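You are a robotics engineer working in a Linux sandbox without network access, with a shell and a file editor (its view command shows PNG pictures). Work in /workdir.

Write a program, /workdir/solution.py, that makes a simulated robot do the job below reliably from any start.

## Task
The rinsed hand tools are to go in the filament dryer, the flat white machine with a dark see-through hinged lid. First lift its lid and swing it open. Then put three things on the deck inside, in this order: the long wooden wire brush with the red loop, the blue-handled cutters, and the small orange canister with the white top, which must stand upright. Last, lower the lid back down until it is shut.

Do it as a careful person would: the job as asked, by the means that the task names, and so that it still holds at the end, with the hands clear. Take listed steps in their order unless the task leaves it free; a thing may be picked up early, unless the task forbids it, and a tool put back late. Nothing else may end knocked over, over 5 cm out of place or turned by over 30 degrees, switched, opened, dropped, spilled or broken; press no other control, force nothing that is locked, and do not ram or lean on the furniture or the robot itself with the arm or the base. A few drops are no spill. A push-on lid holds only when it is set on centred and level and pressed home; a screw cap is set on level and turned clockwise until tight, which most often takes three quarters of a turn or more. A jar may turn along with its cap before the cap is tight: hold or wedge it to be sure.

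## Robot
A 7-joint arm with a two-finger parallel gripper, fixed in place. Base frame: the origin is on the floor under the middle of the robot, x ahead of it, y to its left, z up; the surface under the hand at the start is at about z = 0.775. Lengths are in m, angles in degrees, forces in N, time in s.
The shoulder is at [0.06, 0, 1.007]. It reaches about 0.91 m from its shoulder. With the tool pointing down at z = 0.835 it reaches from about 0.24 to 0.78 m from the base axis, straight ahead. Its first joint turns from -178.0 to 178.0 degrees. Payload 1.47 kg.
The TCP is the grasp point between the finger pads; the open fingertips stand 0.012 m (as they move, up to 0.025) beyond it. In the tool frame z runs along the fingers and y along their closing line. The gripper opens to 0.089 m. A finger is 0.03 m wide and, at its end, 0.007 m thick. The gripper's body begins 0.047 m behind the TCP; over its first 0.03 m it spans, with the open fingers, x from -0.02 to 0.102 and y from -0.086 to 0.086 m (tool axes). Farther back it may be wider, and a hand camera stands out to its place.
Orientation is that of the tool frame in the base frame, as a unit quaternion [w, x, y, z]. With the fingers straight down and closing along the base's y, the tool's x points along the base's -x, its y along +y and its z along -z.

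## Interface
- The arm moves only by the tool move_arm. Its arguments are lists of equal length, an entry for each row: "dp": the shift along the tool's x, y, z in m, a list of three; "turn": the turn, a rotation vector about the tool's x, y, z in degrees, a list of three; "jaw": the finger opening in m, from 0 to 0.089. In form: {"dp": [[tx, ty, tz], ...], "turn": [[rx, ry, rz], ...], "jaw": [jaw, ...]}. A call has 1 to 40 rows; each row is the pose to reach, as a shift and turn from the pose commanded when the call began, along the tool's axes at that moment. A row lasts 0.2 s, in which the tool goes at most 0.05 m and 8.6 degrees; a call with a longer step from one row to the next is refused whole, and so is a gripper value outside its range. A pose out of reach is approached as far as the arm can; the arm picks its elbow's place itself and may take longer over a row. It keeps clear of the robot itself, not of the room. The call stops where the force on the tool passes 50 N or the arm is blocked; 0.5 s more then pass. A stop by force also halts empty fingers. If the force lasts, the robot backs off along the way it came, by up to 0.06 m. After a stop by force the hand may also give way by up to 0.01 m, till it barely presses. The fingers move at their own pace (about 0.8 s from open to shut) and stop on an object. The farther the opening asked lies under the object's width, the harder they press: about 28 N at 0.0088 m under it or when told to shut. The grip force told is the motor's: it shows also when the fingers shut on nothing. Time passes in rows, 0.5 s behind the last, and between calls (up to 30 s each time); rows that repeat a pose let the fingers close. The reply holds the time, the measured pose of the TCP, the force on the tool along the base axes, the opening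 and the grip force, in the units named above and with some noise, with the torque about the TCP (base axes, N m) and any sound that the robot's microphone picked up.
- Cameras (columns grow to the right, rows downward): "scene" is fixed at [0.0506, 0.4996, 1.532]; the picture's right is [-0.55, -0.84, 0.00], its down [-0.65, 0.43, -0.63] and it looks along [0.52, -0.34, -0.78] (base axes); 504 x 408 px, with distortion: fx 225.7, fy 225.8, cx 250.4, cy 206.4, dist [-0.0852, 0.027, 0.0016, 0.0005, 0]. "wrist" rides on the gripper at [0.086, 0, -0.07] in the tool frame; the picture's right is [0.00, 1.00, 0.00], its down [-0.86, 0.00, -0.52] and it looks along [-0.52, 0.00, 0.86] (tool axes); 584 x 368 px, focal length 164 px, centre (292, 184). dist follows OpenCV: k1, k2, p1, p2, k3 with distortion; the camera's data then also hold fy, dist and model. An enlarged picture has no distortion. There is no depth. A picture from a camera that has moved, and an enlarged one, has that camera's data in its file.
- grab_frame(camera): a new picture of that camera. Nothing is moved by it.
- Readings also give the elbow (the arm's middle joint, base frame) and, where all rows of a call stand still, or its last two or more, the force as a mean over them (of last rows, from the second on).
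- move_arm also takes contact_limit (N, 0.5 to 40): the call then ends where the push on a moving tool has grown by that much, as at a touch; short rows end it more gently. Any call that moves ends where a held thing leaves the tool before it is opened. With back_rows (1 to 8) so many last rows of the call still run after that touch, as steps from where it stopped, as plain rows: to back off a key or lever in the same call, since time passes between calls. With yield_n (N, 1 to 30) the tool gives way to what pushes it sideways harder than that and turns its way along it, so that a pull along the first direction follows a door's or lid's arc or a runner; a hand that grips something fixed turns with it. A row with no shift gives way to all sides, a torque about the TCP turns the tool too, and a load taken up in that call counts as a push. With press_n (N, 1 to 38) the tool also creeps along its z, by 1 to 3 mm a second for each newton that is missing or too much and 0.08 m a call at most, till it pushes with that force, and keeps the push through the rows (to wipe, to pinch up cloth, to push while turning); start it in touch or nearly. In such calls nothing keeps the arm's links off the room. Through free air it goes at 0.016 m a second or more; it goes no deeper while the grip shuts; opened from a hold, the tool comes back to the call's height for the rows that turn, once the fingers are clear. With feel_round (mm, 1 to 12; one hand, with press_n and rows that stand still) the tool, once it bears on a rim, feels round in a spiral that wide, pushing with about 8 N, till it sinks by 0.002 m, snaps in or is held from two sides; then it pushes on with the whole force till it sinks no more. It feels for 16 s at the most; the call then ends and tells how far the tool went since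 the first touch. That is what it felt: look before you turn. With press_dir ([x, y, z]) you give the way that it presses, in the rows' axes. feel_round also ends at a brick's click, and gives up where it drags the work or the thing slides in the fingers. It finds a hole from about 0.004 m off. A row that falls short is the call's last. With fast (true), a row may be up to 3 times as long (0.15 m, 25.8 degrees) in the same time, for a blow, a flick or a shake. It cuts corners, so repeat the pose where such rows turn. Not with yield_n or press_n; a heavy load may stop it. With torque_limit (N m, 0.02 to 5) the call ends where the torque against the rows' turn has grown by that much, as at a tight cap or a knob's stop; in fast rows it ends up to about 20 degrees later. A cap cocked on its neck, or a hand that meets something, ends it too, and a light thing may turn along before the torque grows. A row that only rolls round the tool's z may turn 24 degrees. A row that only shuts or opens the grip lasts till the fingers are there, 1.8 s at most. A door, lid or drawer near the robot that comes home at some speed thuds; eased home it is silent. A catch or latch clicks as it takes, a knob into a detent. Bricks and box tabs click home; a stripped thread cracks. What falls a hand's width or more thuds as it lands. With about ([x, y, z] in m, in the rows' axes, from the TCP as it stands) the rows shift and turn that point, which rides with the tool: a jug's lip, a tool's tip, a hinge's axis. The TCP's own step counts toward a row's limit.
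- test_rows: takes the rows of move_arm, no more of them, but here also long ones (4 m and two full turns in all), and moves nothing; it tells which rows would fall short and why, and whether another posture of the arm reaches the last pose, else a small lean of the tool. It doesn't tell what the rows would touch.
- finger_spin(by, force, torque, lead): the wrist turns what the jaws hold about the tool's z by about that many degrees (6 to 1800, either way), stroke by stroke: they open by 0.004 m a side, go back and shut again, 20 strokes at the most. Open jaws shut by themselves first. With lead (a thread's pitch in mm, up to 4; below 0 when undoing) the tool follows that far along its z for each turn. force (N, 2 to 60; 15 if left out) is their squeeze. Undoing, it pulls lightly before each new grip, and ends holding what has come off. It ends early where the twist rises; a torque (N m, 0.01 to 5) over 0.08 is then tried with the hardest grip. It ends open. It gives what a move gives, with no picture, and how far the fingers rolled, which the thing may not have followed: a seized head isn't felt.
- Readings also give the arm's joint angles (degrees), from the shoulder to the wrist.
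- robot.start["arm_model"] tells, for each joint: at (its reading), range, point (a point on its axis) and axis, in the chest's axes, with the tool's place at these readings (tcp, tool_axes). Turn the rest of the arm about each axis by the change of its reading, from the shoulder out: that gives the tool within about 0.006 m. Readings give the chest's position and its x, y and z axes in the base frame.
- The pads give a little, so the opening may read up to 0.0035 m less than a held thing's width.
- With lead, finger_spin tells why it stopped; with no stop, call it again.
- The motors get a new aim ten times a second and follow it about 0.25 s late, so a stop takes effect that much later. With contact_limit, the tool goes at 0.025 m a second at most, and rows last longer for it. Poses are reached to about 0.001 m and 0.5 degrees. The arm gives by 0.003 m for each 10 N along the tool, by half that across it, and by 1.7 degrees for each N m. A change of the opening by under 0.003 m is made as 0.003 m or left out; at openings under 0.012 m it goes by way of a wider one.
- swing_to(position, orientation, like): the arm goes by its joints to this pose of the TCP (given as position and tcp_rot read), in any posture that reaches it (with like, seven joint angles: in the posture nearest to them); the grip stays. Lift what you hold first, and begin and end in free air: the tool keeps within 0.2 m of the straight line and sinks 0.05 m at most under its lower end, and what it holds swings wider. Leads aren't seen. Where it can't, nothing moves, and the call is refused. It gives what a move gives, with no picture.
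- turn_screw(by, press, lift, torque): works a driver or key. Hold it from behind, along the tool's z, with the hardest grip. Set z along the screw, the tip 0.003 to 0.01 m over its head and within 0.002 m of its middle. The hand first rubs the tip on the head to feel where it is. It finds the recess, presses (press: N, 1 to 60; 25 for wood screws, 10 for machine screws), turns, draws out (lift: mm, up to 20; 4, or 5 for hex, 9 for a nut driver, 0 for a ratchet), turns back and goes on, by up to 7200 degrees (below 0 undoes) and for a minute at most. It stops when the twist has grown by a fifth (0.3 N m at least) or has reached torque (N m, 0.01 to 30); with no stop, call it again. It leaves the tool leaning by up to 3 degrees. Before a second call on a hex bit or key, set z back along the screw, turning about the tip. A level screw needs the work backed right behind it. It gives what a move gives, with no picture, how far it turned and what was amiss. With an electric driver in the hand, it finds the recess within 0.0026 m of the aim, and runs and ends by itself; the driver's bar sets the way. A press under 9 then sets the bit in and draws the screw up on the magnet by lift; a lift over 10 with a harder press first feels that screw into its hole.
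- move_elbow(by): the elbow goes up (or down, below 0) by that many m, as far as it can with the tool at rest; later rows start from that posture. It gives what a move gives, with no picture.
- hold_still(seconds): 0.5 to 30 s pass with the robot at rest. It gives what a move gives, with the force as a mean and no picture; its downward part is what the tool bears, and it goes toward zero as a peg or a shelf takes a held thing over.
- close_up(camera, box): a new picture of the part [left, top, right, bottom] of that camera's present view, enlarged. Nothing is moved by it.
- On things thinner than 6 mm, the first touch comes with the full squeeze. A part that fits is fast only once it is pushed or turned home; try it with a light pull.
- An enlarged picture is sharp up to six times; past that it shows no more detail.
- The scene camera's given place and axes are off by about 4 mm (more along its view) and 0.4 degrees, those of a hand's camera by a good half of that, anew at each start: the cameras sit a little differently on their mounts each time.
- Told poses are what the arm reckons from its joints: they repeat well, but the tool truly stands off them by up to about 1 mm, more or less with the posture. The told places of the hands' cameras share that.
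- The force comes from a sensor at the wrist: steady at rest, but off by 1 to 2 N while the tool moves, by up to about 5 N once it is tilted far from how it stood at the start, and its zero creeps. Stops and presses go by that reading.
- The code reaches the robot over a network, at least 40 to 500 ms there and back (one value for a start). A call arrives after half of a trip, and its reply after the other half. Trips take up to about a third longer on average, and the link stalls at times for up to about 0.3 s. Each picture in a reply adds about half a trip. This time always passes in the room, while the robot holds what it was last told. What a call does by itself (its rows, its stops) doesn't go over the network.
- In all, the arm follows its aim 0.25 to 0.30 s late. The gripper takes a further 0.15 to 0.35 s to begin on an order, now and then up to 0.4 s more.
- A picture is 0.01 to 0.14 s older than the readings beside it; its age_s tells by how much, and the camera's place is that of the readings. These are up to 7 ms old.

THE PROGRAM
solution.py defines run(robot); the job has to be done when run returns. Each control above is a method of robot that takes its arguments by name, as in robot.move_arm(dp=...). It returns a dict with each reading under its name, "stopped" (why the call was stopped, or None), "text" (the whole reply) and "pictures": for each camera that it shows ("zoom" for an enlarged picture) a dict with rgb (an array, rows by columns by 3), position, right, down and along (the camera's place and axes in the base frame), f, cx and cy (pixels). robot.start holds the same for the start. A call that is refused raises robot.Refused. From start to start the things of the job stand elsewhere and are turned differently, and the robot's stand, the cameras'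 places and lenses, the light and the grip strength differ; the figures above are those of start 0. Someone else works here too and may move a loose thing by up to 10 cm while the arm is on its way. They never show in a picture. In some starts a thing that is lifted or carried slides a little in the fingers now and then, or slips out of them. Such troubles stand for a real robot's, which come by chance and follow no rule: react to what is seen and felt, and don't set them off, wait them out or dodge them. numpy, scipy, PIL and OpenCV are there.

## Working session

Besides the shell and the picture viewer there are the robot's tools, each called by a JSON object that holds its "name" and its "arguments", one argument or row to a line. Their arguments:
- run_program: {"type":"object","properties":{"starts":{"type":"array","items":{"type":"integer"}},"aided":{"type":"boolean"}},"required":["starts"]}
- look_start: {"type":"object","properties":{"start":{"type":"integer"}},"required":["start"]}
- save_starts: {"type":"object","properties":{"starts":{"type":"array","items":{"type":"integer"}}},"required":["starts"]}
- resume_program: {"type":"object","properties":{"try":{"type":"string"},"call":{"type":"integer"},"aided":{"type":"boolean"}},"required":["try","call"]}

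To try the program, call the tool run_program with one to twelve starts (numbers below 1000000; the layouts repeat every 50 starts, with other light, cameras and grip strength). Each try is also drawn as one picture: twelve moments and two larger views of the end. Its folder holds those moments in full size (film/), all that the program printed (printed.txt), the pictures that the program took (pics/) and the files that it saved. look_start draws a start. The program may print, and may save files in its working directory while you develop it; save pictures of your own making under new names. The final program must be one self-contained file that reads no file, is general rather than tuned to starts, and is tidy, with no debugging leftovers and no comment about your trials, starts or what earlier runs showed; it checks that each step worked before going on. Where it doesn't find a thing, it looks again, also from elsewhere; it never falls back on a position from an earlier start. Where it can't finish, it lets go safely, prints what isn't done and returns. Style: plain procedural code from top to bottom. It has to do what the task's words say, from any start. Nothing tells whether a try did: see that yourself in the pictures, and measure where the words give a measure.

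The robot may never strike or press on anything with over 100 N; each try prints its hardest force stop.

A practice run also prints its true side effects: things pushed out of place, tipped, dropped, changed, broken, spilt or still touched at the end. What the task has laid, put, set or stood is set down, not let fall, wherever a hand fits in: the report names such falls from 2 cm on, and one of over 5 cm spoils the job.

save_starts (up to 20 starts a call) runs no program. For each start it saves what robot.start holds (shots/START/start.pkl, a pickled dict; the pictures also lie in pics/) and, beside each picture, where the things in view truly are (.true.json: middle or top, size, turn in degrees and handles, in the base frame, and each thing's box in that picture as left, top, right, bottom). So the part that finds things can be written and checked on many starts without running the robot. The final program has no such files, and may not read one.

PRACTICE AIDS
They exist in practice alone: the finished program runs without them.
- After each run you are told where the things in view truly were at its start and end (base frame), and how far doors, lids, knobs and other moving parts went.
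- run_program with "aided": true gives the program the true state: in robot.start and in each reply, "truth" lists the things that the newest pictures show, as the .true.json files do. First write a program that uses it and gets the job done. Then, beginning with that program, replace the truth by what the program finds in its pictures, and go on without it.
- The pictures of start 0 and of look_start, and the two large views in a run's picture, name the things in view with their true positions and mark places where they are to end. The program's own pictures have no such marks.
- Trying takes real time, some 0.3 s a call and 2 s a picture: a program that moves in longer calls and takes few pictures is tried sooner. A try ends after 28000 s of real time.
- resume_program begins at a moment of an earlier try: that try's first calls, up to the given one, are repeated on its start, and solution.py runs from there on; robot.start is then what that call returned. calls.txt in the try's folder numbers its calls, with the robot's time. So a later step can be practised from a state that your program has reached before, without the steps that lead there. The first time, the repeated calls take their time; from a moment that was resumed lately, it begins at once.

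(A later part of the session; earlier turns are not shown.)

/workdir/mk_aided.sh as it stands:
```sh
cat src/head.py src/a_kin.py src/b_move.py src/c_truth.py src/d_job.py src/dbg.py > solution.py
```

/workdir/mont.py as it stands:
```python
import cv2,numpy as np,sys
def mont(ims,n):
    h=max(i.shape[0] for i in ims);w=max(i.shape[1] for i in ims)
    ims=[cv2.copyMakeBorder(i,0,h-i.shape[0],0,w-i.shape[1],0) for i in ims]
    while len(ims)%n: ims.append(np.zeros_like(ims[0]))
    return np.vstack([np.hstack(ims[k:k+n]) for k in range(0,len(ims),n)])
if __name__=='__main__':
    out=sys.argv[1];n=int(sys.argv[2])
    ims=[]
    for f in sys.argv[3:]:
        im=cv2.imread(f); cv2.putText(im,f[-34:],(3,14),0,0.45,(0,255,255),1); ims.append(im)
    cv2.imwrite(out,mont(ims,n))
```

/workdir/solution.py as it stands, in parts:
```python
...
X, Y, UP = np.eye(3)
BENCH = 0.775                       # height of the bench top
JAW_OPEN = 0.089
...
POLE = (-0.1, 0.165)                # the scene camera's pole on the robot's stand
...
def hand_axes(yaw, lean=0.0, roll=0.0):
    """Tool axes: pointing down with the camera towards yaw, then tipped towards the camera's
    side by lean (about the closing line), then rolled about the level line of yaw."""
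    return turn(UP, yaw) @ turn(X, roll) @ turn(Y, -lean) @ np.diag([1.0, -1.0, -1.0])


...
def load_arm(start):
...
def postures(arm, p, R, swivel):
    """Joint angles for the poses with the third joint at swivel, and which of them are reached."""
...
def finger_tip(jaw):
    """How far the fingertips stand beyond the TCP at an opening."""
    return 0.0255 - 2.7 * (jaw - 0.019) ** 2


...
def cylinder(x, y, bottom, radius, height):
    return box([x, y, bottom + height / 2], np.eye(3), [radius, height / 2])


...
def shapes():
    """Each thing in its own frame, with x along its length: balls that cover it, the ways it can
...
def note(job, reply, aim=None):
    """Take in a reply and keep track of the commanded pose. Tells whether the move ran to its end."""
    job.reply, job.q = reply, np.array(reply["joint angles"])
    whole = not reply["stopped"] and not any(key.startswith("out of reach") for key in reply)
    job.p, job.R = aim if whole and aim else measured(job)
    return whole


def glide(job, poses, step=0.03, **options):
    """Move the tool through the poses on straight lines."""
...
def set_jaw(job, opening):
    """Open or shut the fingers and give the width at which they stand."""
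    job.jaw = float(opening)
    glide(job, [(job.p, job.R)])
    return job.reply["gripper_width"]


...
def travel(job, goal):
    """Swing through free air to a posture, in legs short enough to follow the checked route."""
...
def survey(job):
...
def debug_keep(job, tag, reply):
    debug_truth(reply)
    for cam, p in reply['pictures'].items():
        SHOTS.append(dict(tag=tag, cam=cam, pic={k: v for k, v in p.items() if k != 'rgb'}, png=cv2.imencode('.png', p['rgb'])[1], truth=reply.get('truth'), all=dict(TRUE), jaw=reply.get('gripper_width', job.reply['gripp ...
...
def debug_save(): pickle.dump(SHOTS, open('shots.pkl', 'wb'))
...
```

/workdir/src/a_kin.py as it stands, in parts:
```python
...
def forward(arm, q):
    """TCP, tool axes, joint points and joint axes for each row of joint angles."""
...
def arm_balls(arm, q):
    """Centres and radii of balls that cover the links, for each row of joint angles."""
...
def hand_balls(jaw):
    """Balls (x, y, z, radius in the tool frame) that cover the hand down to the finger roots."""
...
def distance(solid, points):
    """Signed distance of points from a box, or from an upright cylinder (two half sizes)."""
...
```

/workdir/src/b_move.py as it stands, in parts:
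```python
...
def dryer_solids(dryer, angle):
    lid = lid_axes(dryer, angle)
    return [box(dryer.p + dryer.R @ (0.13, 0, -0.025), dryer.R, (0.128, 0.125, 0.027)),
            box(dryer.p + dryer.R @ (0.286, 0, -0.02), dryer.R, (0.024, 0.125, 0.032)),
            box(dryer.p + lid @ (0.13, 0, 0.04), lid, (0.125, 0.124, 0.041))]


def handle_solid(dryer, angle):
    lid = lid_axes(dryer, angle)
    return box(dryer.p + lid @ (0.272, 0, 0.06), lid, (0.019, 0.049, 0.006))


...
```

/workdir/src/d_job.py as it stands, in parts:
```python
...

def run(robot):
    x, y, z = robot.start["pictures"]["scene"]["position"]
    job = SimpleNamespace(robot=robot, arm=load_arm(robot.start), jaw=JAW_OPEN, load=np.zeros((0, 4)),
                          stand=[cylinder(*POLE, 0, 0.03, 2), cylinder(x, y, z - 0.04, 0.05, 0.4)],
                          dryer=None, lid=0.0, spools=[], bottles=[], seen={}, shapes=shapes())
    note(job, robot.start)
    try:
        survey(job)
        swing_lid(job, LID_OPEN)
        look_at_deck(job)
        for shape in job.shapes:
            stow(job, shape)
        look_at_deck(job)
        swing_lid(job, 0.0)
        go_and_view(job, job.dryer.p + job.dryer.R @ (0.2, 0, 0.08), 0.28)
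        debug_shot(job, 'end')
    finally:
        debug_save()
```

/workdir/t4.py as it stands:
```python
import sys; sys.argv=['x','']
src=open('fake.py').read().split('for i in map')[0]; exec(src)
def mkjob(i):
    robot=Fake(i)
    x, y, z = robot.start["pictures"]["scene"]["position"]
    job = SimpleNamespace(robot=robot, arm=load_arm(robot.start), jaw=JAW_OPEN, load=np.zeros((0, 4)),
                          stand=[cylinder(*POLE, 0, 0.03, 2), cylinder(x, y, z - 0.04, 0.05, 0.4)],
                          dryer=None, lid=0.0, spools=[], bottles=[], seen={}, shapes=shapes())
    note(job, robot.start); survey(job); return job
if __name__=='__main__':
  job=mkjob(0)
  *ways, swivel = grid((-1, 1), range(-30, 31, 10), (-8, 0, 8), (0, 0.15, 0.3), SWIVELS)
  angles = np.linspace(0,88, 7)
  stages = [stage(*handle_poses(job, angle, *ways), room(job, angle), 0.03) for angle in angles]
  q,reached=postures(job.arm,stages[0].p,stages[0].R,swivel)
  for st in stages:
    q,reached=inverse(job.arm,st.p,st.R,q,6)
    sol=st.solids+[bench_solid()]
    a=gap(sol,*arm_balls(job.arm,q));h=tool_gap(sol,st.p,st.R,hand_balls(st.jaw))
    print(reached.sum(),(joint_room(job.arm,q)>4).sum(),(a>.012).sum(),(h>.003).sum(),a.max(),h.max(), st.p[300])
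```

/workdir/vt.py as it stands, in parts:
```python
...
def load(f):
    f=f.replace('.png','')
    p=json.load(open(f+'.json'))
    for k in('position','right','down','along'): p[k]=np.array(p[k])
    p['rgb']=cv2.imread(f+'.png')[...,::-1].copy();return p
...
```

```bash
cd /workdir && cat runs/009_start10/printed.txt | cut -c1-230; ls runs/009_start10 runs/009_start10/pics runs/009_start10/film
```

```text
True
   true brush [0.623, 0.244, 0.788] 0.0 5 [0.774, 0.802]
   true cutters [0.503, 0.057, 0.78] 3.0 0 [0.775, 0.785]
   true canister [0.773, 0.051, 0.801] 158.0 0 [0.775, 0.827]
True
handle way ([np.float64(-1.0), np.float64(0.0), np.float64(-8.0), np.float64(0.15)], np.float64(-30.0), np.float64(1.0239117784072111))
  17.3 #13 handle gripped | p [0.5706, -0.2399, 0.8952] F [1.2, -0.2, -0.1] w 0.0117 q [-1, 30, -28, 90, 11, 70, 58] lid 0.0 [0.284, -0.24, 0.827] 
  18.8 #14 lid 14.0 give [ 0.0002 -0.      0.    ] | p [0.5475, -0.2398, 0.963] F [3.0, 0.5, 0.0] w 0.0117 q [0, 21, -30, 93, 8, 74, 59] lid 13.9 [0.284, -0.24, 0.827] 
  20.2 #15 lid 28.0 give [0.0006 0.     0.0002] | p [0.5091, -0.24, 1.0228] F [3.5, -0.4, 0.6] w 0.0117 q [1, 10, -32, 96, 4, 78, 59] lid 27.9 [0.284, -0.24, 0.827] 
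  21.9 #16 lid 42.0 give [ 0.001  -0.0001  0.0006] | p [0.457, -0.2398, 1.0712] F [1.7, -0.5, 1.2] w 0.0113 q [2, -2, -32, 102, -2, 82, 60] lid 41.9 [0.284, -0.24, 0.827] 
  23.4 #17 lid 56.0 give [ 0.0012 -0.0001  0.0008] | p [0.3945, -0.24, 1.1059] F [1.1, 1.3, 0.8] w 0.0117 q [0, -15, -30, 108, -8, 85, 61] lid 55.9 [0.284, -0.24, 0.827] 
  24.9 #18 lid 70.0 give [0.0013 0.     0.001 ] | p [0.3254, -0.2398, 1.1245] F [-0.1, -1.7, 0.3] w 0.0117 q [-2, -29, -30, 114, -13, 89, 61] lid 69.9 [0.284, -0.24, 0.827] 
  26.4 #19 lid 83.0 give [ 0.0013 -0.0002  0.001 ] | p [0.2601, -0.2398, 1.129] F [1.9, -1.2, 3.8] w 0.0113 q [-6, -41, -29, 120, -16, 92, 59] lid 83.6 [0.285, -0.239, 0.83] 
  28.1 #20 lid 88.0 give [ 0.0012 -0.0004  0.0016] | p [0.2347, -0.241, 1.1275] F [1.6, -1.1, 6.5] w 0.0117 q [-8, -45, -29, 122, -18, 93, 58] lid 89.1 [0.286, -0.239, 0.832] 
  33.6 #23 handle left | p [0.2288, -0.2399, 1.1837] F [-0.2, 0.0, 0.0] w 0.0885 q [-7, -41, -28, 111, -16, 102, 57] lid 89.3 [0.286, -0.239, 0.833] 
True
  38.4 #27 deck | p [0.4345, -0.1747, 1.0101] F [-0.2, -0.1, 0.1] w 0.0885 q [-16, -16, -2, 128, -17, 64, 79] lid 89.3 [0.286, -0.239, 0.833] 
   SWING DEVIATES [-6.9208 -0.0281  7.     -0.0494 -0.8062  0.1235  0.3481]
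pick brush [  1. 180. -10.   0.   0.] [16.0416 26.4562  0.     97.3989 11.9125 53.953  99.2039] 0.4361289077666953
   true brush [0.623, 0.244, 0.788] 0.0 5 [0.774, 0.802]
  51.9 #34 gripped | p [0.6199, 0.1944, 0.8035] F [-1.6, 0.0, 0.5] w 0.0242 q [16, 33, 0, 100, 14, 44, 97] lid 89.3 [0.286, -0.239, 0.833] 
  58.5 #36 lifted | p [0.6206, 0.1041, 0.8988] F [-0.2, 0.0, -0.2] w 0.0218 q [10, 22, -3, 101, 13, 57, 90] lid 89.3 [0.286, -0.239, 0.833] 
place 0.000118518897700638 [-35.7002  11.3072   0.     107.8801   1.7047  70.6935   8.5989] [0.    0.    0.008] 135.0
  62.0 #38 carried True | p [0.4522, -0.2745, 0.9287] F [0.0, -0.4, -0.1] w 0.0218 q [-34, 11, -2, 108, 2, 71, 8] lid 89.3 [0.286, -0.239, 0.833] 
  66.1 #41 lowered [ 0.0004 -0.0002 -0.0021] | p [0.4525, -0.2743, 0.8563] F [0.1, -0.1, 0.8] w 0.0215 q [-33, 17, -2, 113, 3, 60, 8] lid 87.5 [0.285, -0.239, 0.832] stopped in row 2: the force on the tool changed by as much as wa
   true brush [0.428, -0.235, 0.839] 33.0 1 [0.827, 0.852]
   placed brush (array([ 0.0089,  0.0026, -0.    ]), 'wall', array([0.0174]))
pick cutters [  1. 180. -20.   0.   0.] [ -2.9128  11.5236   0.     117.3741  19.0921  63.1733  48.106 ] 0.8111691041949544
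   true cutters [0.503, 0.057, 0.78] 3.0 0 [0.775, 0.785]
  83.4 #52 gripped | p [0.517, 0.0376, 0.8044] F [0.3, 0.0, 0.1] w 0.0121 q [-3, 19, 1, 121, 22, 52, 44] lid 87.4 [0.285, -0.239, 0.832] 
  85.1 #53 lost in lifting | p [0.5163, 0.0378, 0.8845] F [-0.1, -0.2, -0.3] w 0.0 q [-3, 11, 0, 118, 19, 63, 48] lid 87.4 [0.285, -0.239, 0.832] stopped in row 6: the held thing left the tool; the commanded pose is 
   true cutters [0.519, 0.051, 0.78] 8.0 0 [0.775, 0.785]
pick cutters [  1. 180. -20.   0.   0.] [ -3.0984  15.6062   0.     111.5346  17.4749  66.1228  44.4228] 0.8328231994647078
   true cutters [0.519, 0.051, 0.78] 8.0 0 [0.775, 0.785]
 102.8 #66 gripped | p [0.5343, 0.0327, 0.8044] F [0.0, -0.2, 0.5] w 0.0121 q [-3, 23, 0, 115, 19, 56, 41] lid 87.4 [0.285, -0.239, 0.832] 
 104.6 #67 lost in lifting | p [0.5339, 0.0324, 0.8894] F [-0.1, 0.0, -0.2] w 0.0 q [-3, 15, 0, 111, 17, 68, 45] lid 87.4 [0.285, -0.239, 0.832] stopped in row 6: the held thing left the tool; the commanded pose is 
   true cutters [0.518, 0.049, 0.78] 14.0 0 [0.775, 0.785]
pick cutters [  1. 180. -20.   0.   0.] [ -2.6785  16.8665   0.     109.5143  15.8497  68.133   40.0109] 0.8380829880552663
   true cutters [0.518, 0.049, 0.78] 14.0 0 [0.775, 0.785]
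 123.1 #80 gripped | p [0.535, 0.0327, 0.8044] F [-0.1, -0.2, 0.0] w 0.0121 q [-4, 24, 2, 113, 17, 58, 38] lid 87.4 [0.285, -0.239, 0.832] 
 125.0 #81 lifted | p [0.5352, 0.0325, 0.8895] F [0.1, -0.3, -0.9] w 0.0121 q [-4, 16, 1, 109, 15, 69, 41] lid 87.4 [0.285, -0.239, 0.832] 
place 0.5047124608476148 [-39.7954  11.812    0.     106.777    3.3459  81.1637   8.6157] [-0.05  -0.02   0.005] 105.00000000000001
 128.6 #83 carried True | p [0.4045, -0.269, 0.9299] F [-0.2, 0.1, -0.8] w 0.0121 q [-38, 12, -2, 107, 4, 81, 8] lid 87.4 [0.285, -0.239, 0.832] 
 133.0 #86 lowered [-0.0004 -0.0001  0.0103] | p [0.4045, -0.2697, 0.8698] F [0.0, -0.3, -0.8] w 0.0121 q [-38, 16, -2, 112, 4, 72, 8] lid 81.1 [0.285, -0.24, 0.829] stopped in row 2: the force on the tool changed by as much as wa
   true cutters [0.392, -0.251, 0.833] 15.0 0 [0.827, 0.838]
   placed cutters (array([ 0.0047,  0.0026, -0.    ]), 'wall', array([0.0295]))
pick canister [ 0.  0. 10.  0.  0.] [ 4.2942 47.2816  0.     65.0076 -0.8772 57.7429  4.7012] 0.3785034891604565
   true canister [0.773, 0.051, 0.801] 158.0 0 [0.775, 0.827]
 151.4 #97 gripped | p [0.7728, 0.0509, 0.8038] F [0.2, -0.1, 0.0] w 0.0445 q [4, 52, 0, 69, -1, 49, 5] lid 80.8 [0.285, -0.24, 0.829] 
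 153.3 #98 lifted | p [0.7728, 0.0511, 0.889] F [0.3, -0.5, -0.9] w 0.0445 q [4, 47, 0, 64, -1, 59, 5] lid 80.8 [0.285, -0.24, 0.829] 
place 0.1959015483613935 [-23.1459   5.0335   0.     116.1923  -6.7001  66.8128 144.9292] [0.05  0.04  0.026] -165.00000000000003
 158.2 #100 carried True | p [0.4664, -0.1989, 0.9288] F [0.1, 0.1, -1.2] w 0.0445 q [-19, 5, -4, 116, -6, 67, 144] lid 80.8 [0.285, -0.24, 0.829] 
 162.2 #103 lowered [ 0.0003 -0.0002 -0.0013] | p [0.4673, -0.1992, 0.8577] F [0.0, -0.2, -0.3] w 0.0445 q [-19, 11, -4, 122, -6, 56, 145] lid 78.7 [0.284, -0.24, 0.828] stopped in row 2: the force on the tool changed by as much a
   true canister [0.466, -0.199, 0.852] -7.0 0 [0.826, 0.879]
   placed canister (array([-0.001, -0.   , -0.   ]), 'wall', array([0.044]))
True
 168.9 #109 deck | p [0.4696, -0.1827, 1.0108] F [0.3, -0.3, -0.4] w 0.0889 q [-15, -3, -2, 114, -15, 73, 108] lid 76.5 [0.284, -0.24, 0.827] 
handle way ([np.float64(-1.0), np.float64(0.0), np.float64(-8.0), np.float64(0.15)], np.float64(-30.0), np.float64(0.9850844740663702))
 181.2 #117 handle gripped | p [0.2917, -0.2399, 1.1266] F [0.9, 0.2, 0.0] w 0.0113 q [-2, -36, -30, 118, -15, 91, 61] lid 76.7 [0.284, -0.239, 0.827] 
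 182.7 #118 lid 62.5 give [-0.      0.0001 -0.    ] | p [0.3623, -0.2402, 1.1154] F [0.5, -0.7, 0.9] w 0.0117 q [1, -22, -32, 111, -11, 87, 62] lid 62.6 [0.284, -0.239, 0.827] 
 184.2 #119 lid 48.5 give [0.     0.     0.0001] | p [0.4283, -0.2403, 1.0878] F [-0.2, -1.6, 0.0] w 0.0113 q [3, -8, -33, 105, -5, 83, 61] lid 48.6 [0.284, -0.239, 0.827] 
 186.5 #120 lid 34.5 give [ 0.     -0.0001  0.0001] | p [0.4851, -0.2401, 1.0456] F [-0.7, -0.6, -0.2] w 0.0117 q [3, 5, -33, 99, 1, 80, 60] lid 34.8 [0.284, -0.239, 0.827] 
 188.0 #121 lid 20.5 give [-0.     -0.0002  0.    ] | p [0.5305, -0.2404, 0.9915] F [0.4, -0.2, -0.4] w 0.0117 q [2, 16, -32, 94, 6, 76, 58] lid 20.8 [0.284, -0.239, 0.827] 
 189.6 #122 lid 6.5 give [-0.     -0.0001  0.    ] | p [0.5627, -0.2405, 0.9422] F [-9.1, 5.5, 23.5] w 0.0113 q [0, 25, -30, 90, 10, 73, 58] lid 10.7 [0.287, -0.239, 0.84] 
 191.1 #123 lid 5.0 give [-0.0002  0.0007 -0.    ] | p [0.5629, -0.241, 0.9351] F [-12.9, 4.9, 24.9] w 0.0113 q [0, 26, -30, 91, 10, 72, 58] lid 10.2 [0.287, -0.239, 0.84] 
 192.3 #124 lid 8.1 give [-0.001   0.0015 -0.0003] | p [0.5605, -0.242, 0.9354] F [-11.3, 3.6, 8.7] w 0.0109 q [0, 26, -30, 91, 10, 73, 58] lid 11.6 [0.288, -0.239, 0.84] stopped in row 2: the force on the tool changed by as much 
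 198.4 #127 handle left | p [0.571, -0.2411, 0.9905] F [0.2, -0.1, -0.3] w 0.0889 q [-1, 26, -30, 81, 9, 82, 59] lid 12.5 [0.289, -0.239, 0.827] 
runs/009_start10:
calls.txt
film
film.png
pics
printed.txt
shots.pkl
solution.py

runs/009_start10/film:
00_0s.png
01_17s.png
02_30s.png
03_50s.png
04_68s.png
05_85s.png
06_96s.png
07_115s.png
08_136s.png
09_160s.png
10_179s.png
11_202s.png

runs/009_start10/pics:
000_scene.json
000_scene.png
000_wrist.json
000_wrist.png
003_wrist.json
003_wrist.png
007_wrist.json
007_wrist.png
009_wrist.json
009_wrist.png
032_wrist.json
032_wrist.png
036_wrist.json
036_wrist.png
048_wrist.json
048_wrist.png
055_wrist.json
055_wrist.png
059_wrist.json
059_wrist.png
073_wrist.json
073_wrist.png
077_wrist.json
077_wrist.png
090_wrist.json
090_wrist.png
094_wrist.json
094_wrist.png
104_wrist.json
104_wrist.png
111_wrist.json
111_wrist.png
115_wrist.json
115_wrist.png
124_wrist.json
124_wrist.png
131_wrist.json
131_wrist.png
134_wrist.json
134_wrist.png
138_wrist.json
138_wrist.png
158_wrist.json
158_wrist.png
```

View /workdir/runs/009_start10/film.png

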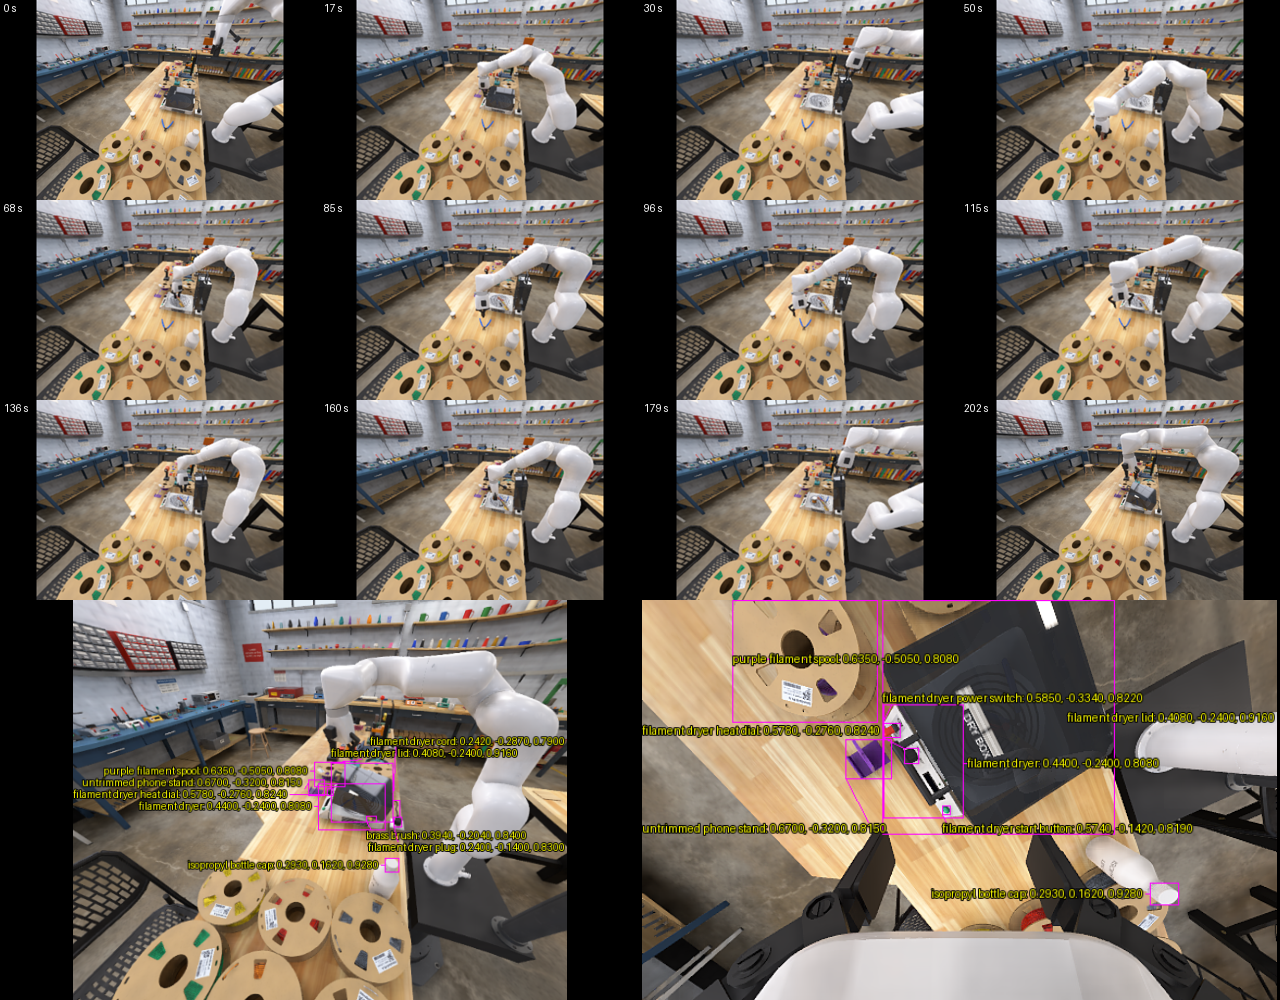

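```bash
cd /workdir && P=runs/009_start10/pics; python3 mont.py v/a.png 3 $P/036_wrist.png $P/048_wrist.png $P/055_wrist.png $P/059_wrist.png $P/104_wrist.png $P/111_wrist.png $P/115_wrist.png $P/124_wrist.png $P/131_wrist.png $P/134_wrist.png $P/138_wrist.png $P/158_wrist.png; cat > sh.py <<'EOF'
import pickle,sys
S=pickle.load(open(sys.argv[1]+'/shots.pkl','rb'))
for k,s in enumerate(S):
    print(k,s['tag'],s['cam'],[(t['name'][-8:],t['centre'],t.get('yaw'),t.get('tilt'),t.get('foot_top_z')) for t in s['truth'] or [] if t['name'] in('brass brush','flush cutters','spent desiccant canister')])
EOF
python3 sh.py runs/009_start10
```

```text
0 start scene [('ss brush', [0.623, 0.244, 0.788], 0.0, 5, [0.774, 0.802]), (' cutters', [0.503, 0.057, 0.78], 3.0, 0, [0.775, 0.785]), ('canister', [0.773, 0.051, 0.801], 158.0, 0, [0.775, 0.827])]
1 start wrist [('ss brush', [0.623, 0.244, 0.788], 0.0, 5, [0.774, 0.802]), (' cutters', [0.503, 0.057, 0.78], 3.0, 0, [0.775, 0.785]), ('canister', [0.773, 0.051, 0.801], 158.0, 0, [0.775, 0.827])]
2 strip wrist [('ss brush', [0.623, 0.244, 0.788], 0.0, 5, [0.774, 0.802]), (' cutters', [0.503, 0.057, 0.78], 3.0, 0, [0.775, 0.785]), ('canister', [0.773, 0.051, 0.801], 158.0, 0, [0.775, 0.827])]
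3 dryer wrist [('ss brush', [0.623, 0.244, 0.788], 0.0, 5, [0.774, 0.802]), (' cutters', [0.503, 0.057, 0.78], 3.0, 0, [0.775, 0.785]), ('canister', [0.773, 0.051, 0.801], 158.0, 0, [0.775, 0.827])]
4 handle wrist [('ss brush', [0.623, 0.244, 0.788], 0.0, 5, [0.774, 0.802]), (' cutters', [0.503, 0.057, 0.78], 3.0, 0, [0.775, 0.785]), ('canister', [0.773, 0.051, 0.801], 158.0, 0, [0.775, 0.827])]
5 deck wrist [('ss brush', [0.623, 0.244, 0.788], 0.0, 5, [0.774, 0.802]), (' cutters', [0.503, 0.057, 0.78], 3.0, 0, [0.775, 0.785]), ('canister', [0.773, 0.051, 0.801], 158.0, 0, [0.775, 0.827])]
6 sight brush wrist [('ss brush', [0.623, 0.244, 0.788], 0.0, 5, [0.774, 0.802]), (' cutters', [0.503, 0.057, 0.78], 3.0, 0, [0.775, 0.785]), ('canister', [0.773, 0.051, 0.801], 158.0, 0, [0.775, 0.827])]
7 held wrist [('ss brush', [0.428, -0.234, 0.904], 33.0, 7, [0.881, 0.928]), (' cutters', [0.503, 0.057, 0.78], 3.0, 0, [0.775, 0.785]), ('canister', [0.773, 0.051, 0.801], 158.0, 0, [0.775, 0.827])]
8 sight brush wrist [('ss brush', [0.428, -0.235, 0.839], 33.0, 1, [0.827, 0.852]), (' cutters', [0.503, 0.057, 0.78], 3.0, 0, [0.775, 0.785]), ('canister', [0.773, 0.051, 0.801], 158.0, 0, [0.775, 0.827])]
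9 sight cutters wrist [('ss brush', [0.386, -0.201, 0.84], 33.0, 1, [0.828, 0.853]), (' cutters', [0.503, 0.057, 0.78], 3.0, 0, [0.775, 0.785]), ('canister', [0.773, 0.051, 0.801], 158.0, 0, [0.775, 0.827])]
10 sight cutters wrist [('ss brush', [0.386, -0.201, 0.84], 33.0, 1, [0.828, 0.853]), (' cutters', [0.519, 0.051, 0.78], 8.0, 0, [0.775, 0.785]), ('canister', [0.773, 0.051, 0.801], 158.0, 0, [0.775, 0.827])]
11 sight cutters wrist [('ss brush', [0.386, -0.201, 0.84], 33.0, 1, [0.828, 0.853]), (' cutters', [0.519, 0.051, 0.78], 8.0, 0, [0.775, 0.785]), ('canister', [0.773, 0.051, 0.801], 158.0, 0, [0.775, 0.827])]
12 sight cutters wrist [('ss brush', [0.386, -0.201, 0.84], 33.0, 1, [0.828, 0.853]), (' cutters', [0.518, 0.049, 0.78], 14.0, 0, [0.775, 0.785]), ('canister', [0.773, 0.051, 0.801], 158.0, 0, [0.775, 0.827])]
13 sight cutters wrist [('ss brush', [0.386, -0.201, 0.84], 33.0, 1, [0.828, 0.853]), (' cutters', [0.518, 0.049, 0.78], 14.0, 0, [0.775, 0.785]), ('canister', [0.773, 0.051, 0.801], 158.0, 0, [0.775, 0.827])]
14 held wrist [('ss brush', [0.386, -0.201, 0.84], 33.0, 1, [0.828, 0.853]), (' cutters', [0.39, -0.251, 0.906], 16.0, 0, [0.9, 0.911]), ('canister', [0.773, 0.051, 0.801], 158.0, 0, [0.775, 0.827])]
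15 sight cutters wrist [('ss brush', [0.387, -0.202, 0.838], 33.0, 0, [0.827, 0.85]), (' cutters', [0.392, -0.251, 0.833], 15.0, 0, [0.827, 0.838]), ('canister', [0.773, 0.051, 0.801], 158.0, 0, [0.775, 0.827])]
16 sight canister wrist [('ss brush', [0.387, -0.202, 0.838], 33.0, 0, [0.827, 0.85]), (' cutters', [0.392, -0.251, 0.833], 15.0, 0, [0.827, 0.838]), ('canister', [0.773, 0.051, 0.801], 158.0, 0, [0.775, 0.827])]
17 held wrist [('ss brush', [0.387, -0.202, 0.838], 33.0, 0, [0.827, 0.85]), (' cutters', [0.392, -0.251, 0.833], 15.0, 0, [0.827, 0.838]), ('canister', [0.465, -0.199, 0.924], -7.0, 0, [0.898, 0.95])]
18 sight canister wrist [('ss brush', [0.386, -0.202, 0.837], 33.0, 0, [0.826, 0.848]), (' cutters', [0.391, -0.251, 0.832], 15.0, 0, [0.827, 0.837]), ('canister', [0.466, -0.199, 0.852], -7.0, 0, [0.826, 0.879])]
19 deck wrist [('ss brush', [0.386, -0.202, 0.837], 33.0, 0, [0.826, 0.848]), (' cutters', [0.391, -0.251, 0.832], 15.0, 0, [0.827, 0.837]), ('canister', [0.466, -0.199, 0.852], -7.0, 0, [0.826, 0.879])]
20 handle wrist [('ss brush', [0.386, -0.202, 0.837], 33.0, 0, [0.826, 0.848]), (' cutters', [0.391, -0.251, 0.832], 15.0, 0, [0.827, 0.837]), ('canister', [0.466, -0.199, 0.852], -7.0, 0, [0.826, 0.879])]
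21 end wrist [('ss brush', [0.394, -0.204, 0.84], 31.0, 2, [0.825, 0.855]), (' cutters', [0.399, -0.251, 0.832], 15.0, 0, [0.826, 0.837]), ('canister', [0.472, -0.2, 0.852], -7.0, 0, [0.826, 0.878])]
```

View /workdir/v/a.png

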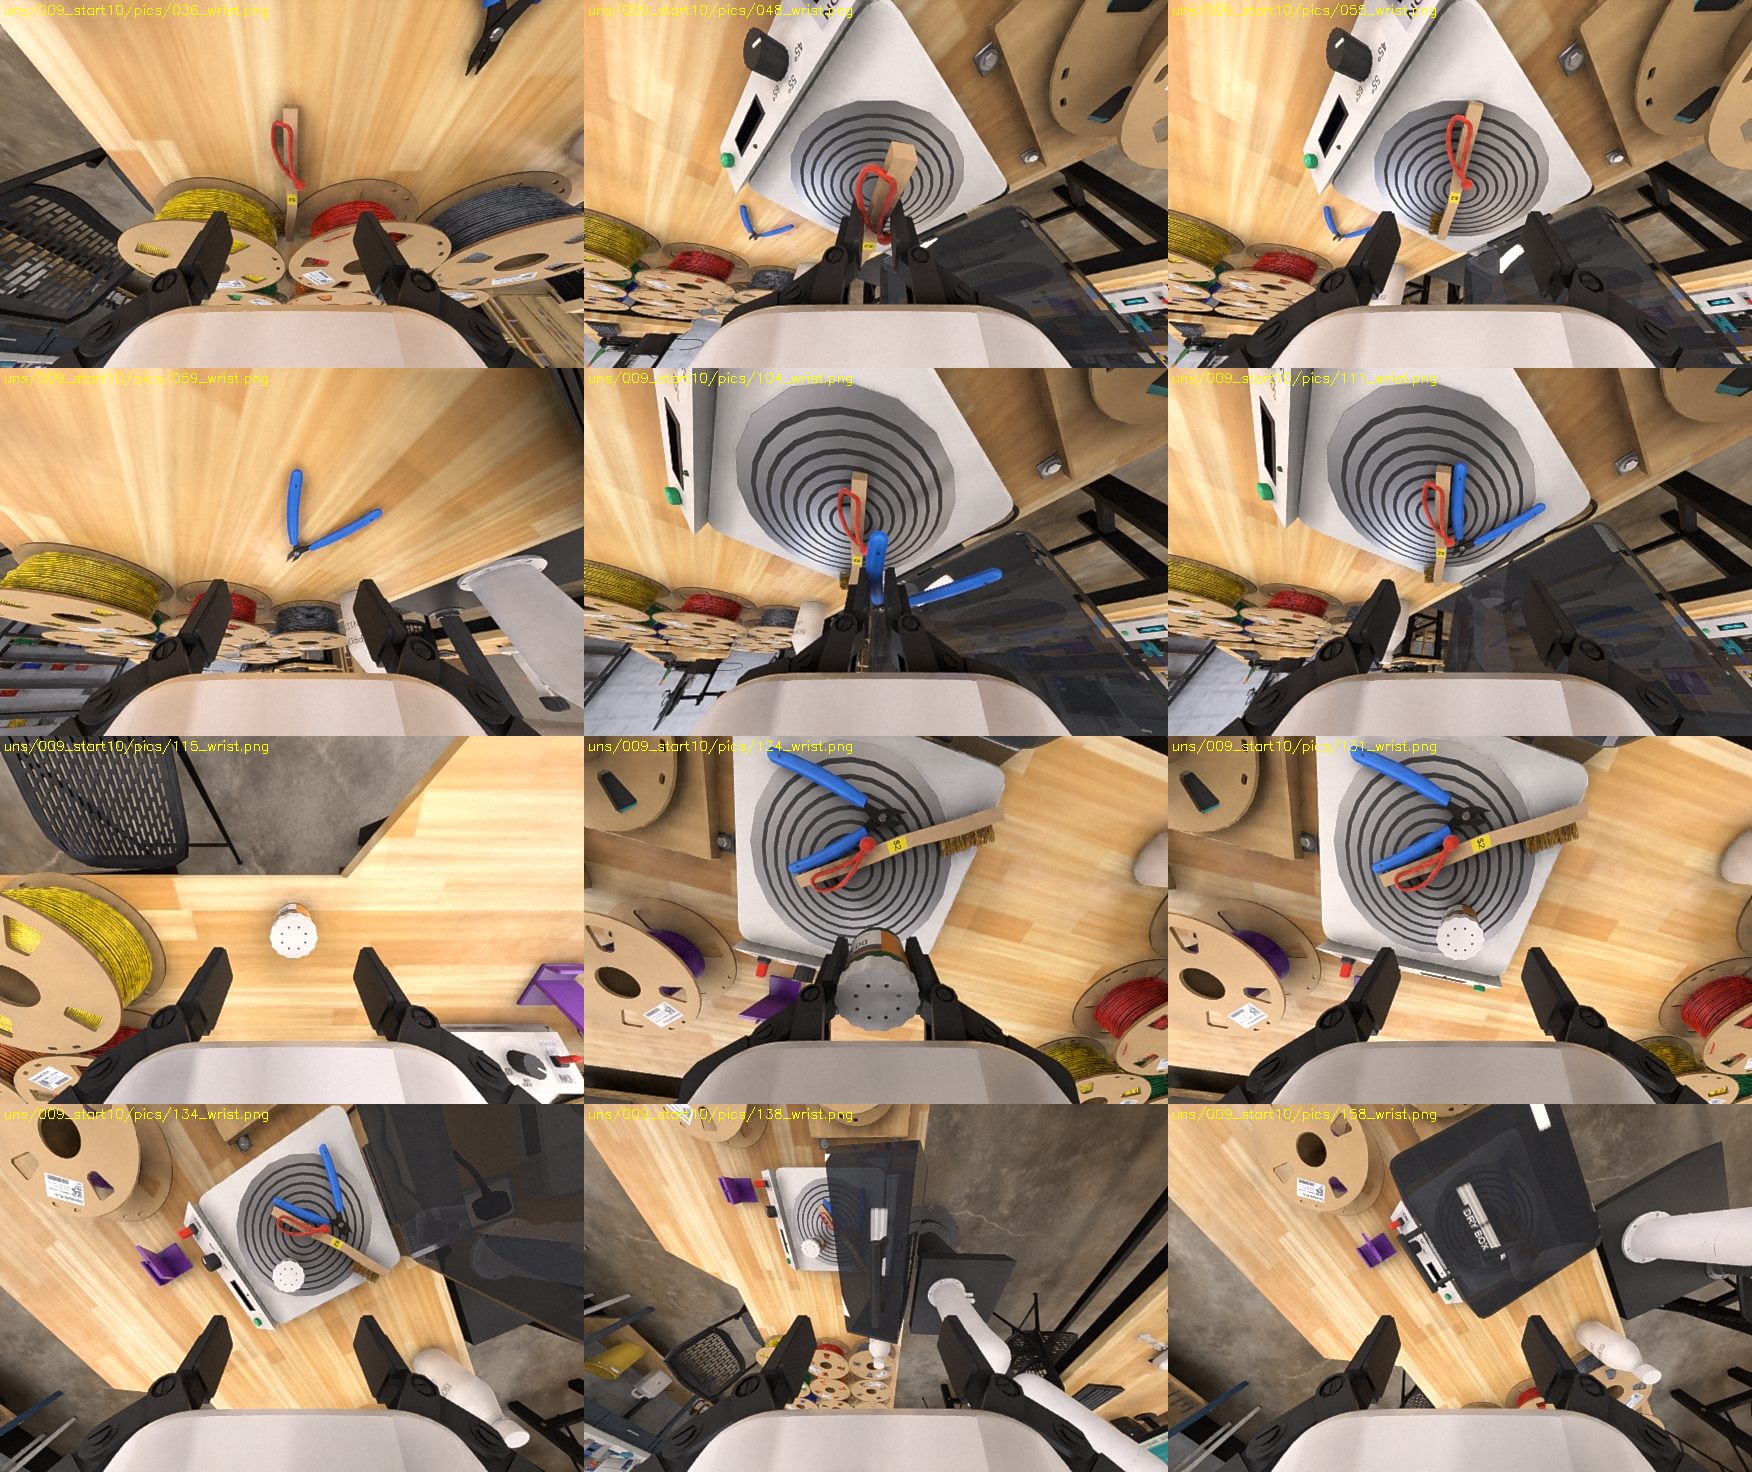

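```bash
cd /workdir && cat > t5.py <<'EOF'
from t4 import *
import t4
for i,qs in ((0,[[79, 63, -22, 57, 45, 42, -94],[74, 69, -20, 44, 43, 49, -98],[81, 66, -25, 55, 44, 35, -107],[81, 69, -27, 51, 47, 38, -109]]),(3,[[77, 58, -22, 66, 48, 40, -102],[73, 64, -22, 54, 49, 48, -108],[66, 75, -19, 32, 44, 58, -108],[79, 68, -27, 53, 40, 36, 68]])):
    job=mkjob(i); job.lid=89
    for q in qs:
        c,r=arm_balls(job.arm,np.array([q],float))
        print(q,[ (round(float((distance(s,c)-r).min()),3),int((distance(s,c)-r).argmin())) for s in job.bottles+dryer_solids(job.dryer,89)+[handle_solid(job.dryer,89)]])
print(job.arm.points, job.arm.tcp)
EOF
python3 t5.py | grep -v true; grep -n "swing\|SWING" runs/009_start0/calls.txt | head -8 | cut -c1-250
```

```text
True
True
[79, 63, -22, 57, 45, 42, -94] [(0.088, 8), (0.217, 14), (0.224, 14), (0.042, 5), (0.111, 5)]
[74, 69, -20, 44, 43, 49, -98] [(0.099, 9), (0.211, 14), (0.211, 14), (0.014, 5), (0.089, 5)]
[81, 66, -25, 55, 44, 35, -107] [(0.071, 9), (0.217, 14), (0.225, 14), (0.048, 5), (0.12, 5)]
[81, 69, -27, 51, 47, 38, -109] [(0.063, 9), (0.215, 14), (0.222, 14), (0.046, 5), (0.12, 5)]
True
True
[77, 58, -22, 66, 48, 40, -102] [(0.089, 8), (0.224, 14), (0.232, 14), (0.081, 5), (0.146, 5)]
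[73, 64, -22, 54, 49, 48, -108] [(0.099, 9), (0.217, 14), (0.218, 14), (0.055, 5), (0.129, 5)]
[66, 75, -19, 32, 44, 58, -108] [(0.099, 10), (0.197, 5), (0.201, 14), (0.02, 5), (0.1, 5)]
[79, 68, -27, 53, 40, 36, 68] [(0.06, 9), (0.236, 14), (0.24, 14), (0.081, 5), (0.157, 5)]
[[ 0.06    0.      1.0069]
 [ 0.06    0.      1.0069]
 [ 0.0441 -0.1527  1.2565]
 [ 0.0761 -0.1181  1.2797]
 [ 0.2583  0.0058  1.5531]
 [ 0.2583  0.0058  1.5531]
 [ 0.3153  0.0563  1.4561]] [0.3154 0.0563 1.3063]
1:1 1.6 s swing_to
2:2 3.2 s swing_to
4:4 5.2 s swing_to
5:5 6.5 s swing_to
7:7 8.5 s swing_to
8:8 10.6 s swing_to
24:24 38.9 s swing_to
25:25 40.7 s swing_to
```

View /workdir/runs/009_start3/film.png

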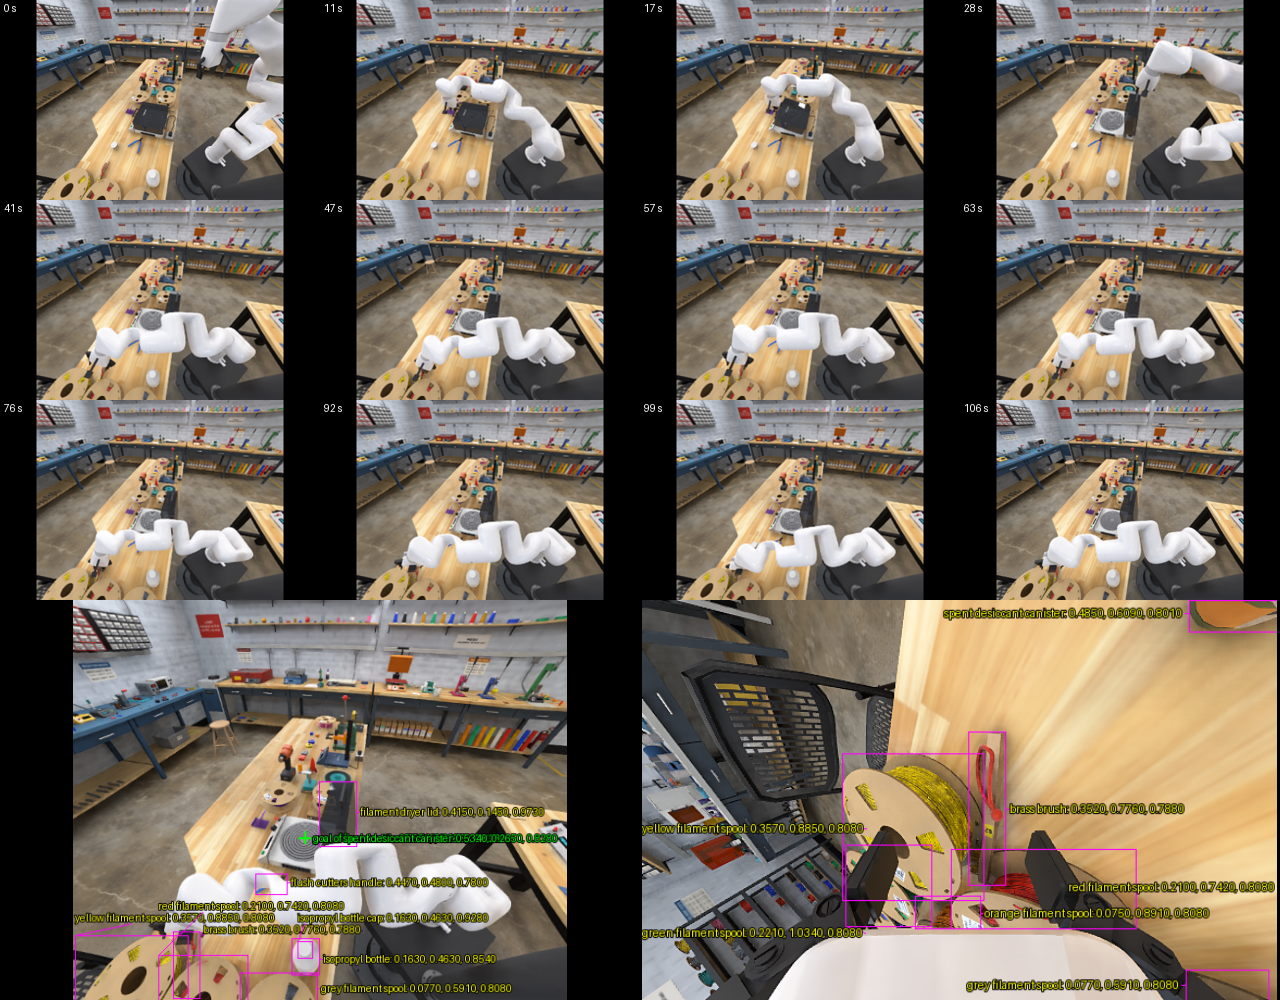

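```bash
cd /workdir && python3 - <<'EOF'
s=open('src/d_job.py').read()
old=s[s.index('def run(robot):'):s.index('    try:\n        survey')]
new='''def begin(robot):
    x, y, z = robot.start["pictures"]["scene"]["position"]
    job = SimpleNamespace(robot=robot, arm=load_arm(robot.start), jaw=JAW_OPEN, load=np.zeros((0, 4)),
                          stand=[cylinder(*POLE, 0, 0.03, 2), cylinder(x, y, z - 0.04, 0.05, 0.4)],
                          dryer=None, lid=0.0, spools=[], bottles=[], seen={}, shapes=shapes())
    note(job, robot.start)
    return job


def run(robot):
    job = begin(robot)
'''
open('src/d_job.py','w').write(s.replace(old,new))
EOF
cat > mk_exp.sh <<'EOF'
sh mk_aided.sh; cat $1 >> solution.py
EOF
cat > x1.py <<'EOF'

def run(robot):
    job = begin(robot); survey(job)
    for q in ([74,50,-20,50,43,60,-98],[20,20,0,80,0,60,0],[40,30,-70,70,50,60,0],[10,25,60,80,-40,70,0]):
        print(travel(job, np.array(q, float)))
        debug_keep(job, 'arm', robot.close_up(camera='scene', box=[170,60,504,330]))
    c = job.dryer.p + job.dryer.R @ (0.08, 0.22, 0); c[2] = BENCH
    for jaw, lean, roll in ((0.026,0,0),(0.026,10,0),(0.026,20,0),(0.026,40,0),(0.026,-20,0),(0.04,0,15),(0.024,0,15),(0.012,0,15)):
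        R = hand_axes(70, lean, roll)
        if lean == 0 and roll == 0:
            q, ok = postures(job.arm, (c + 0.12 * UP)[None], R[None], np.array([0.])); print(ok, travel(job, q[0]))
        set_jaw(job, jaw)
        glide(job, [(c + 0.06 * UP, R)]); glide(job, [(c + 0.04 * UP, R)])
        glide(job, [(c + 0.01 * UP, R)], step=0.002, contact_limit=2)
        r = robot.hold_still(seconds=0.5); note(job, r)
        tip = finger_tip(r['gripper_width'])
        corners = np.array([(x, y * (r['gripper_width'] / 2 + 0.006), tip) for x in (-0.014, 0.014) for y in (-1, 1)])
        print(jaw, lean, roll, r['position'][2], r['gripper_width'], r['wrist_force'], 'model lowest', (job.p + corners @ job.R.T)[:, 2].min())
        if lean in (0, 40) and roll == 0: debug_keep(job, 'tip', robot.close_up(camera='wrist', box=[232,160,352,260]))
        glide(job, [(c + 0.06 * UP, R)])
    debug_save()
EOF
sh mk_exp.sh x1.py
```

```text
(no output)
```

{"name": "run_program", "arguments": {
  "starts": [0],
  "aided": true
}}

```text
start 0: the program ran to its end; ended at 109 s after 75 calls; force stops 0; side effects: none; picture: runs/010_start0/film.png
truly, at the start (base frame, m): filament dryer lid middle [0.502, 0.304, 0.888], turned to -0.0 degrees (shut 0.0, open 100.0); brass brush middle [0.304, 0.79, 0.788], turned 45.0 degrees; flush cutters middle [0.4, 0.591, 0.78], turned 11.0 degrees; spent desiccant canister middle [0.515, 0.689, 0.801], turned 133.0 degrees
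truly, at the end (base frame, m): filament dryer lid middle [0.502, 0.304, 0.888], turned to -0.0 degrees (shut 0.0, open 100.0); brass brush middle [0.304, 0.79, 0.788], turned 45.0 degrees; flush cutters middle [0.4, 0.591, 0.78], turned 11.0 degrees; spent desiccant canister middle [0.515, 0.689, 0.801], turned 133.0 degrees; flush cutters handle middle [0.353, 0.564, 0.78], turned to -0.0 degrees (shut 0.0, open 19.0); filament dryer plug middle [0.304, 0.247, 0.83], turned 39.0 degrees; isopropyl bottle middle [0.128, 0.498, 0.854], turned 136.0 degrees; isopropyl bottle cap middle [0.128, 0.498, 0.928], turned 136.0 degrees; filament dryer middle [0.512, 0.314, 0.808], turned 135.0 degrees; filament dryer cord middle [0.408, 0.143, 0.79]; grey filament spool middle [0.042, 0.627, 0.808], turned 35.0 degrees; red filament spool middle [0.175, 0.778, 0.808], turned 33.0 degrees; untrimmed phone stand middle [0.735, 0.424, 0.815], turned 135.0 degrees
truly, parts that move: filament dryer lid turns from 0 (shut) to 100 (open) degrees: -0 at the start, -0 to -0 on the way, -0 at the end; flush cutters handle turns from 0 (shut) to 19 (open) degrees: -0 at the start, -0 to -0 on the way, -0 at the end; filament dryer start button slides from 0 (shut) to 4 (open) mm: -0 at the start, -0 to -0 on the way, -0 at the end; filament dryer heat dial turns from 0 (shut) to 120 (open) degrees: 0 at the start, 0 to 0 on the way, 0 at the end; filament dryer power switch turns from 0 (shut) to 44 (open) degrees: -0 at the start, -0 to -0 on the way, -0 at the end; winder take up turntable turns from 0 (shut) to 360 (open) degrees: -0 at the start, -0 to -0 on the way, -0 at the end; spool winder crank turns from 0 (shut) to 360 (open) degrees: -0 at the start, -0 to -0 on the way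, -0 at the end; winder supply turntable turns from 0 (shut) to 360 (open) degrees: 0 at the start, 0 to 0 on the way, 0 at the end
True
   true brush [0.304, 0.79, 0.788] 45.0 5 [0.774, 0.802]
   true cutters [0.4, 0.591, 0.78] 11.0 0 [0.775, 0.785]
   true canister [0.515, 0.689, 0.801] 133.0 0 [0.775, 0.827]
True
True
True
True
True
[ True] True
0.026 0 0 0.8001 0.0256 [-0.6, -0.2, 0.1] model lowest 0.7746731771243026
0.026 10 0 0.8022 0.0256 [-0.4, 0.3, 0.3] model lowest 0.7747789907434167
0.026 20 0 0.8037 0.0256 [-0.6, -0.4, 0.5] model lowest 0.7750654746214934
0.026 40 0 0.804 0.0256 [-0.4, -0.2, 0.1] model lowest 0.7755224290834203
0.026 -20 0 0.8037 0.0256 [-0.2, -0.1, 0.3] model lowest 0.7750513614383516
0.04 0 15 0.8047 0.0397 [-0.2, -0.3, 0.5] model lowest 0.7745411846276729
0.024 0 15 0.8036 0.0237 [-0.1, -0.2, 0.3] model lowest 0.7743123542094986
0.012 0 15 0.8019 0.0115 [-0.1, 0.0, -0.1] model lowest 0.774377815709847
```

```bash
cd /workdir && cat > t6.py <<'EOF'
from t4 import *
import lib
job=mkjob(0)
S=pickle.load(open('runs/010_start0/shots.pkl','rb'))
ims=[]
for s in S:
    if s['tag']!='arm': continue
    im=cv2.imdecode(s['png'],1)[...,::-1].copy(); p=s['pic']; im=cv2.resize(im,None,fx=1.6,fy=1.6,interpolation=cv2.INTER_CUBIC)
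    c,r=arm_balls(job.arm,s['q'][None])
    P,R,_,_=forward(job.arm,s['q']); hb=hand_balls(.089)
    for k,(b,rad) in enumerate(list(zip(c[0],r))+[(P[0]+R[0]@h[:3],h[3]) for h in hb]):
        d=b-np.array(p['position']);z=d@np.array(p['along']);x=p['cx']+p['f']*(d@np.array(p['right']))/z;y=p['cy']+p['f']*(d@np.array(p['down']))/z
        cv2.circle(im,(int(x*1.6),int(y*1.6)),int(1.6*p['f']*rad/z),(0,0,255) if k==5 else (255,0,0),1)
    ims.append(im)
cv2.imwrite('v/a.png',np.vstack([np.hstack(ims[:2]),np.hstack(ims[2:])]))
EOF
python3 t6.py >/dev/null
```

```text
(no output)
```

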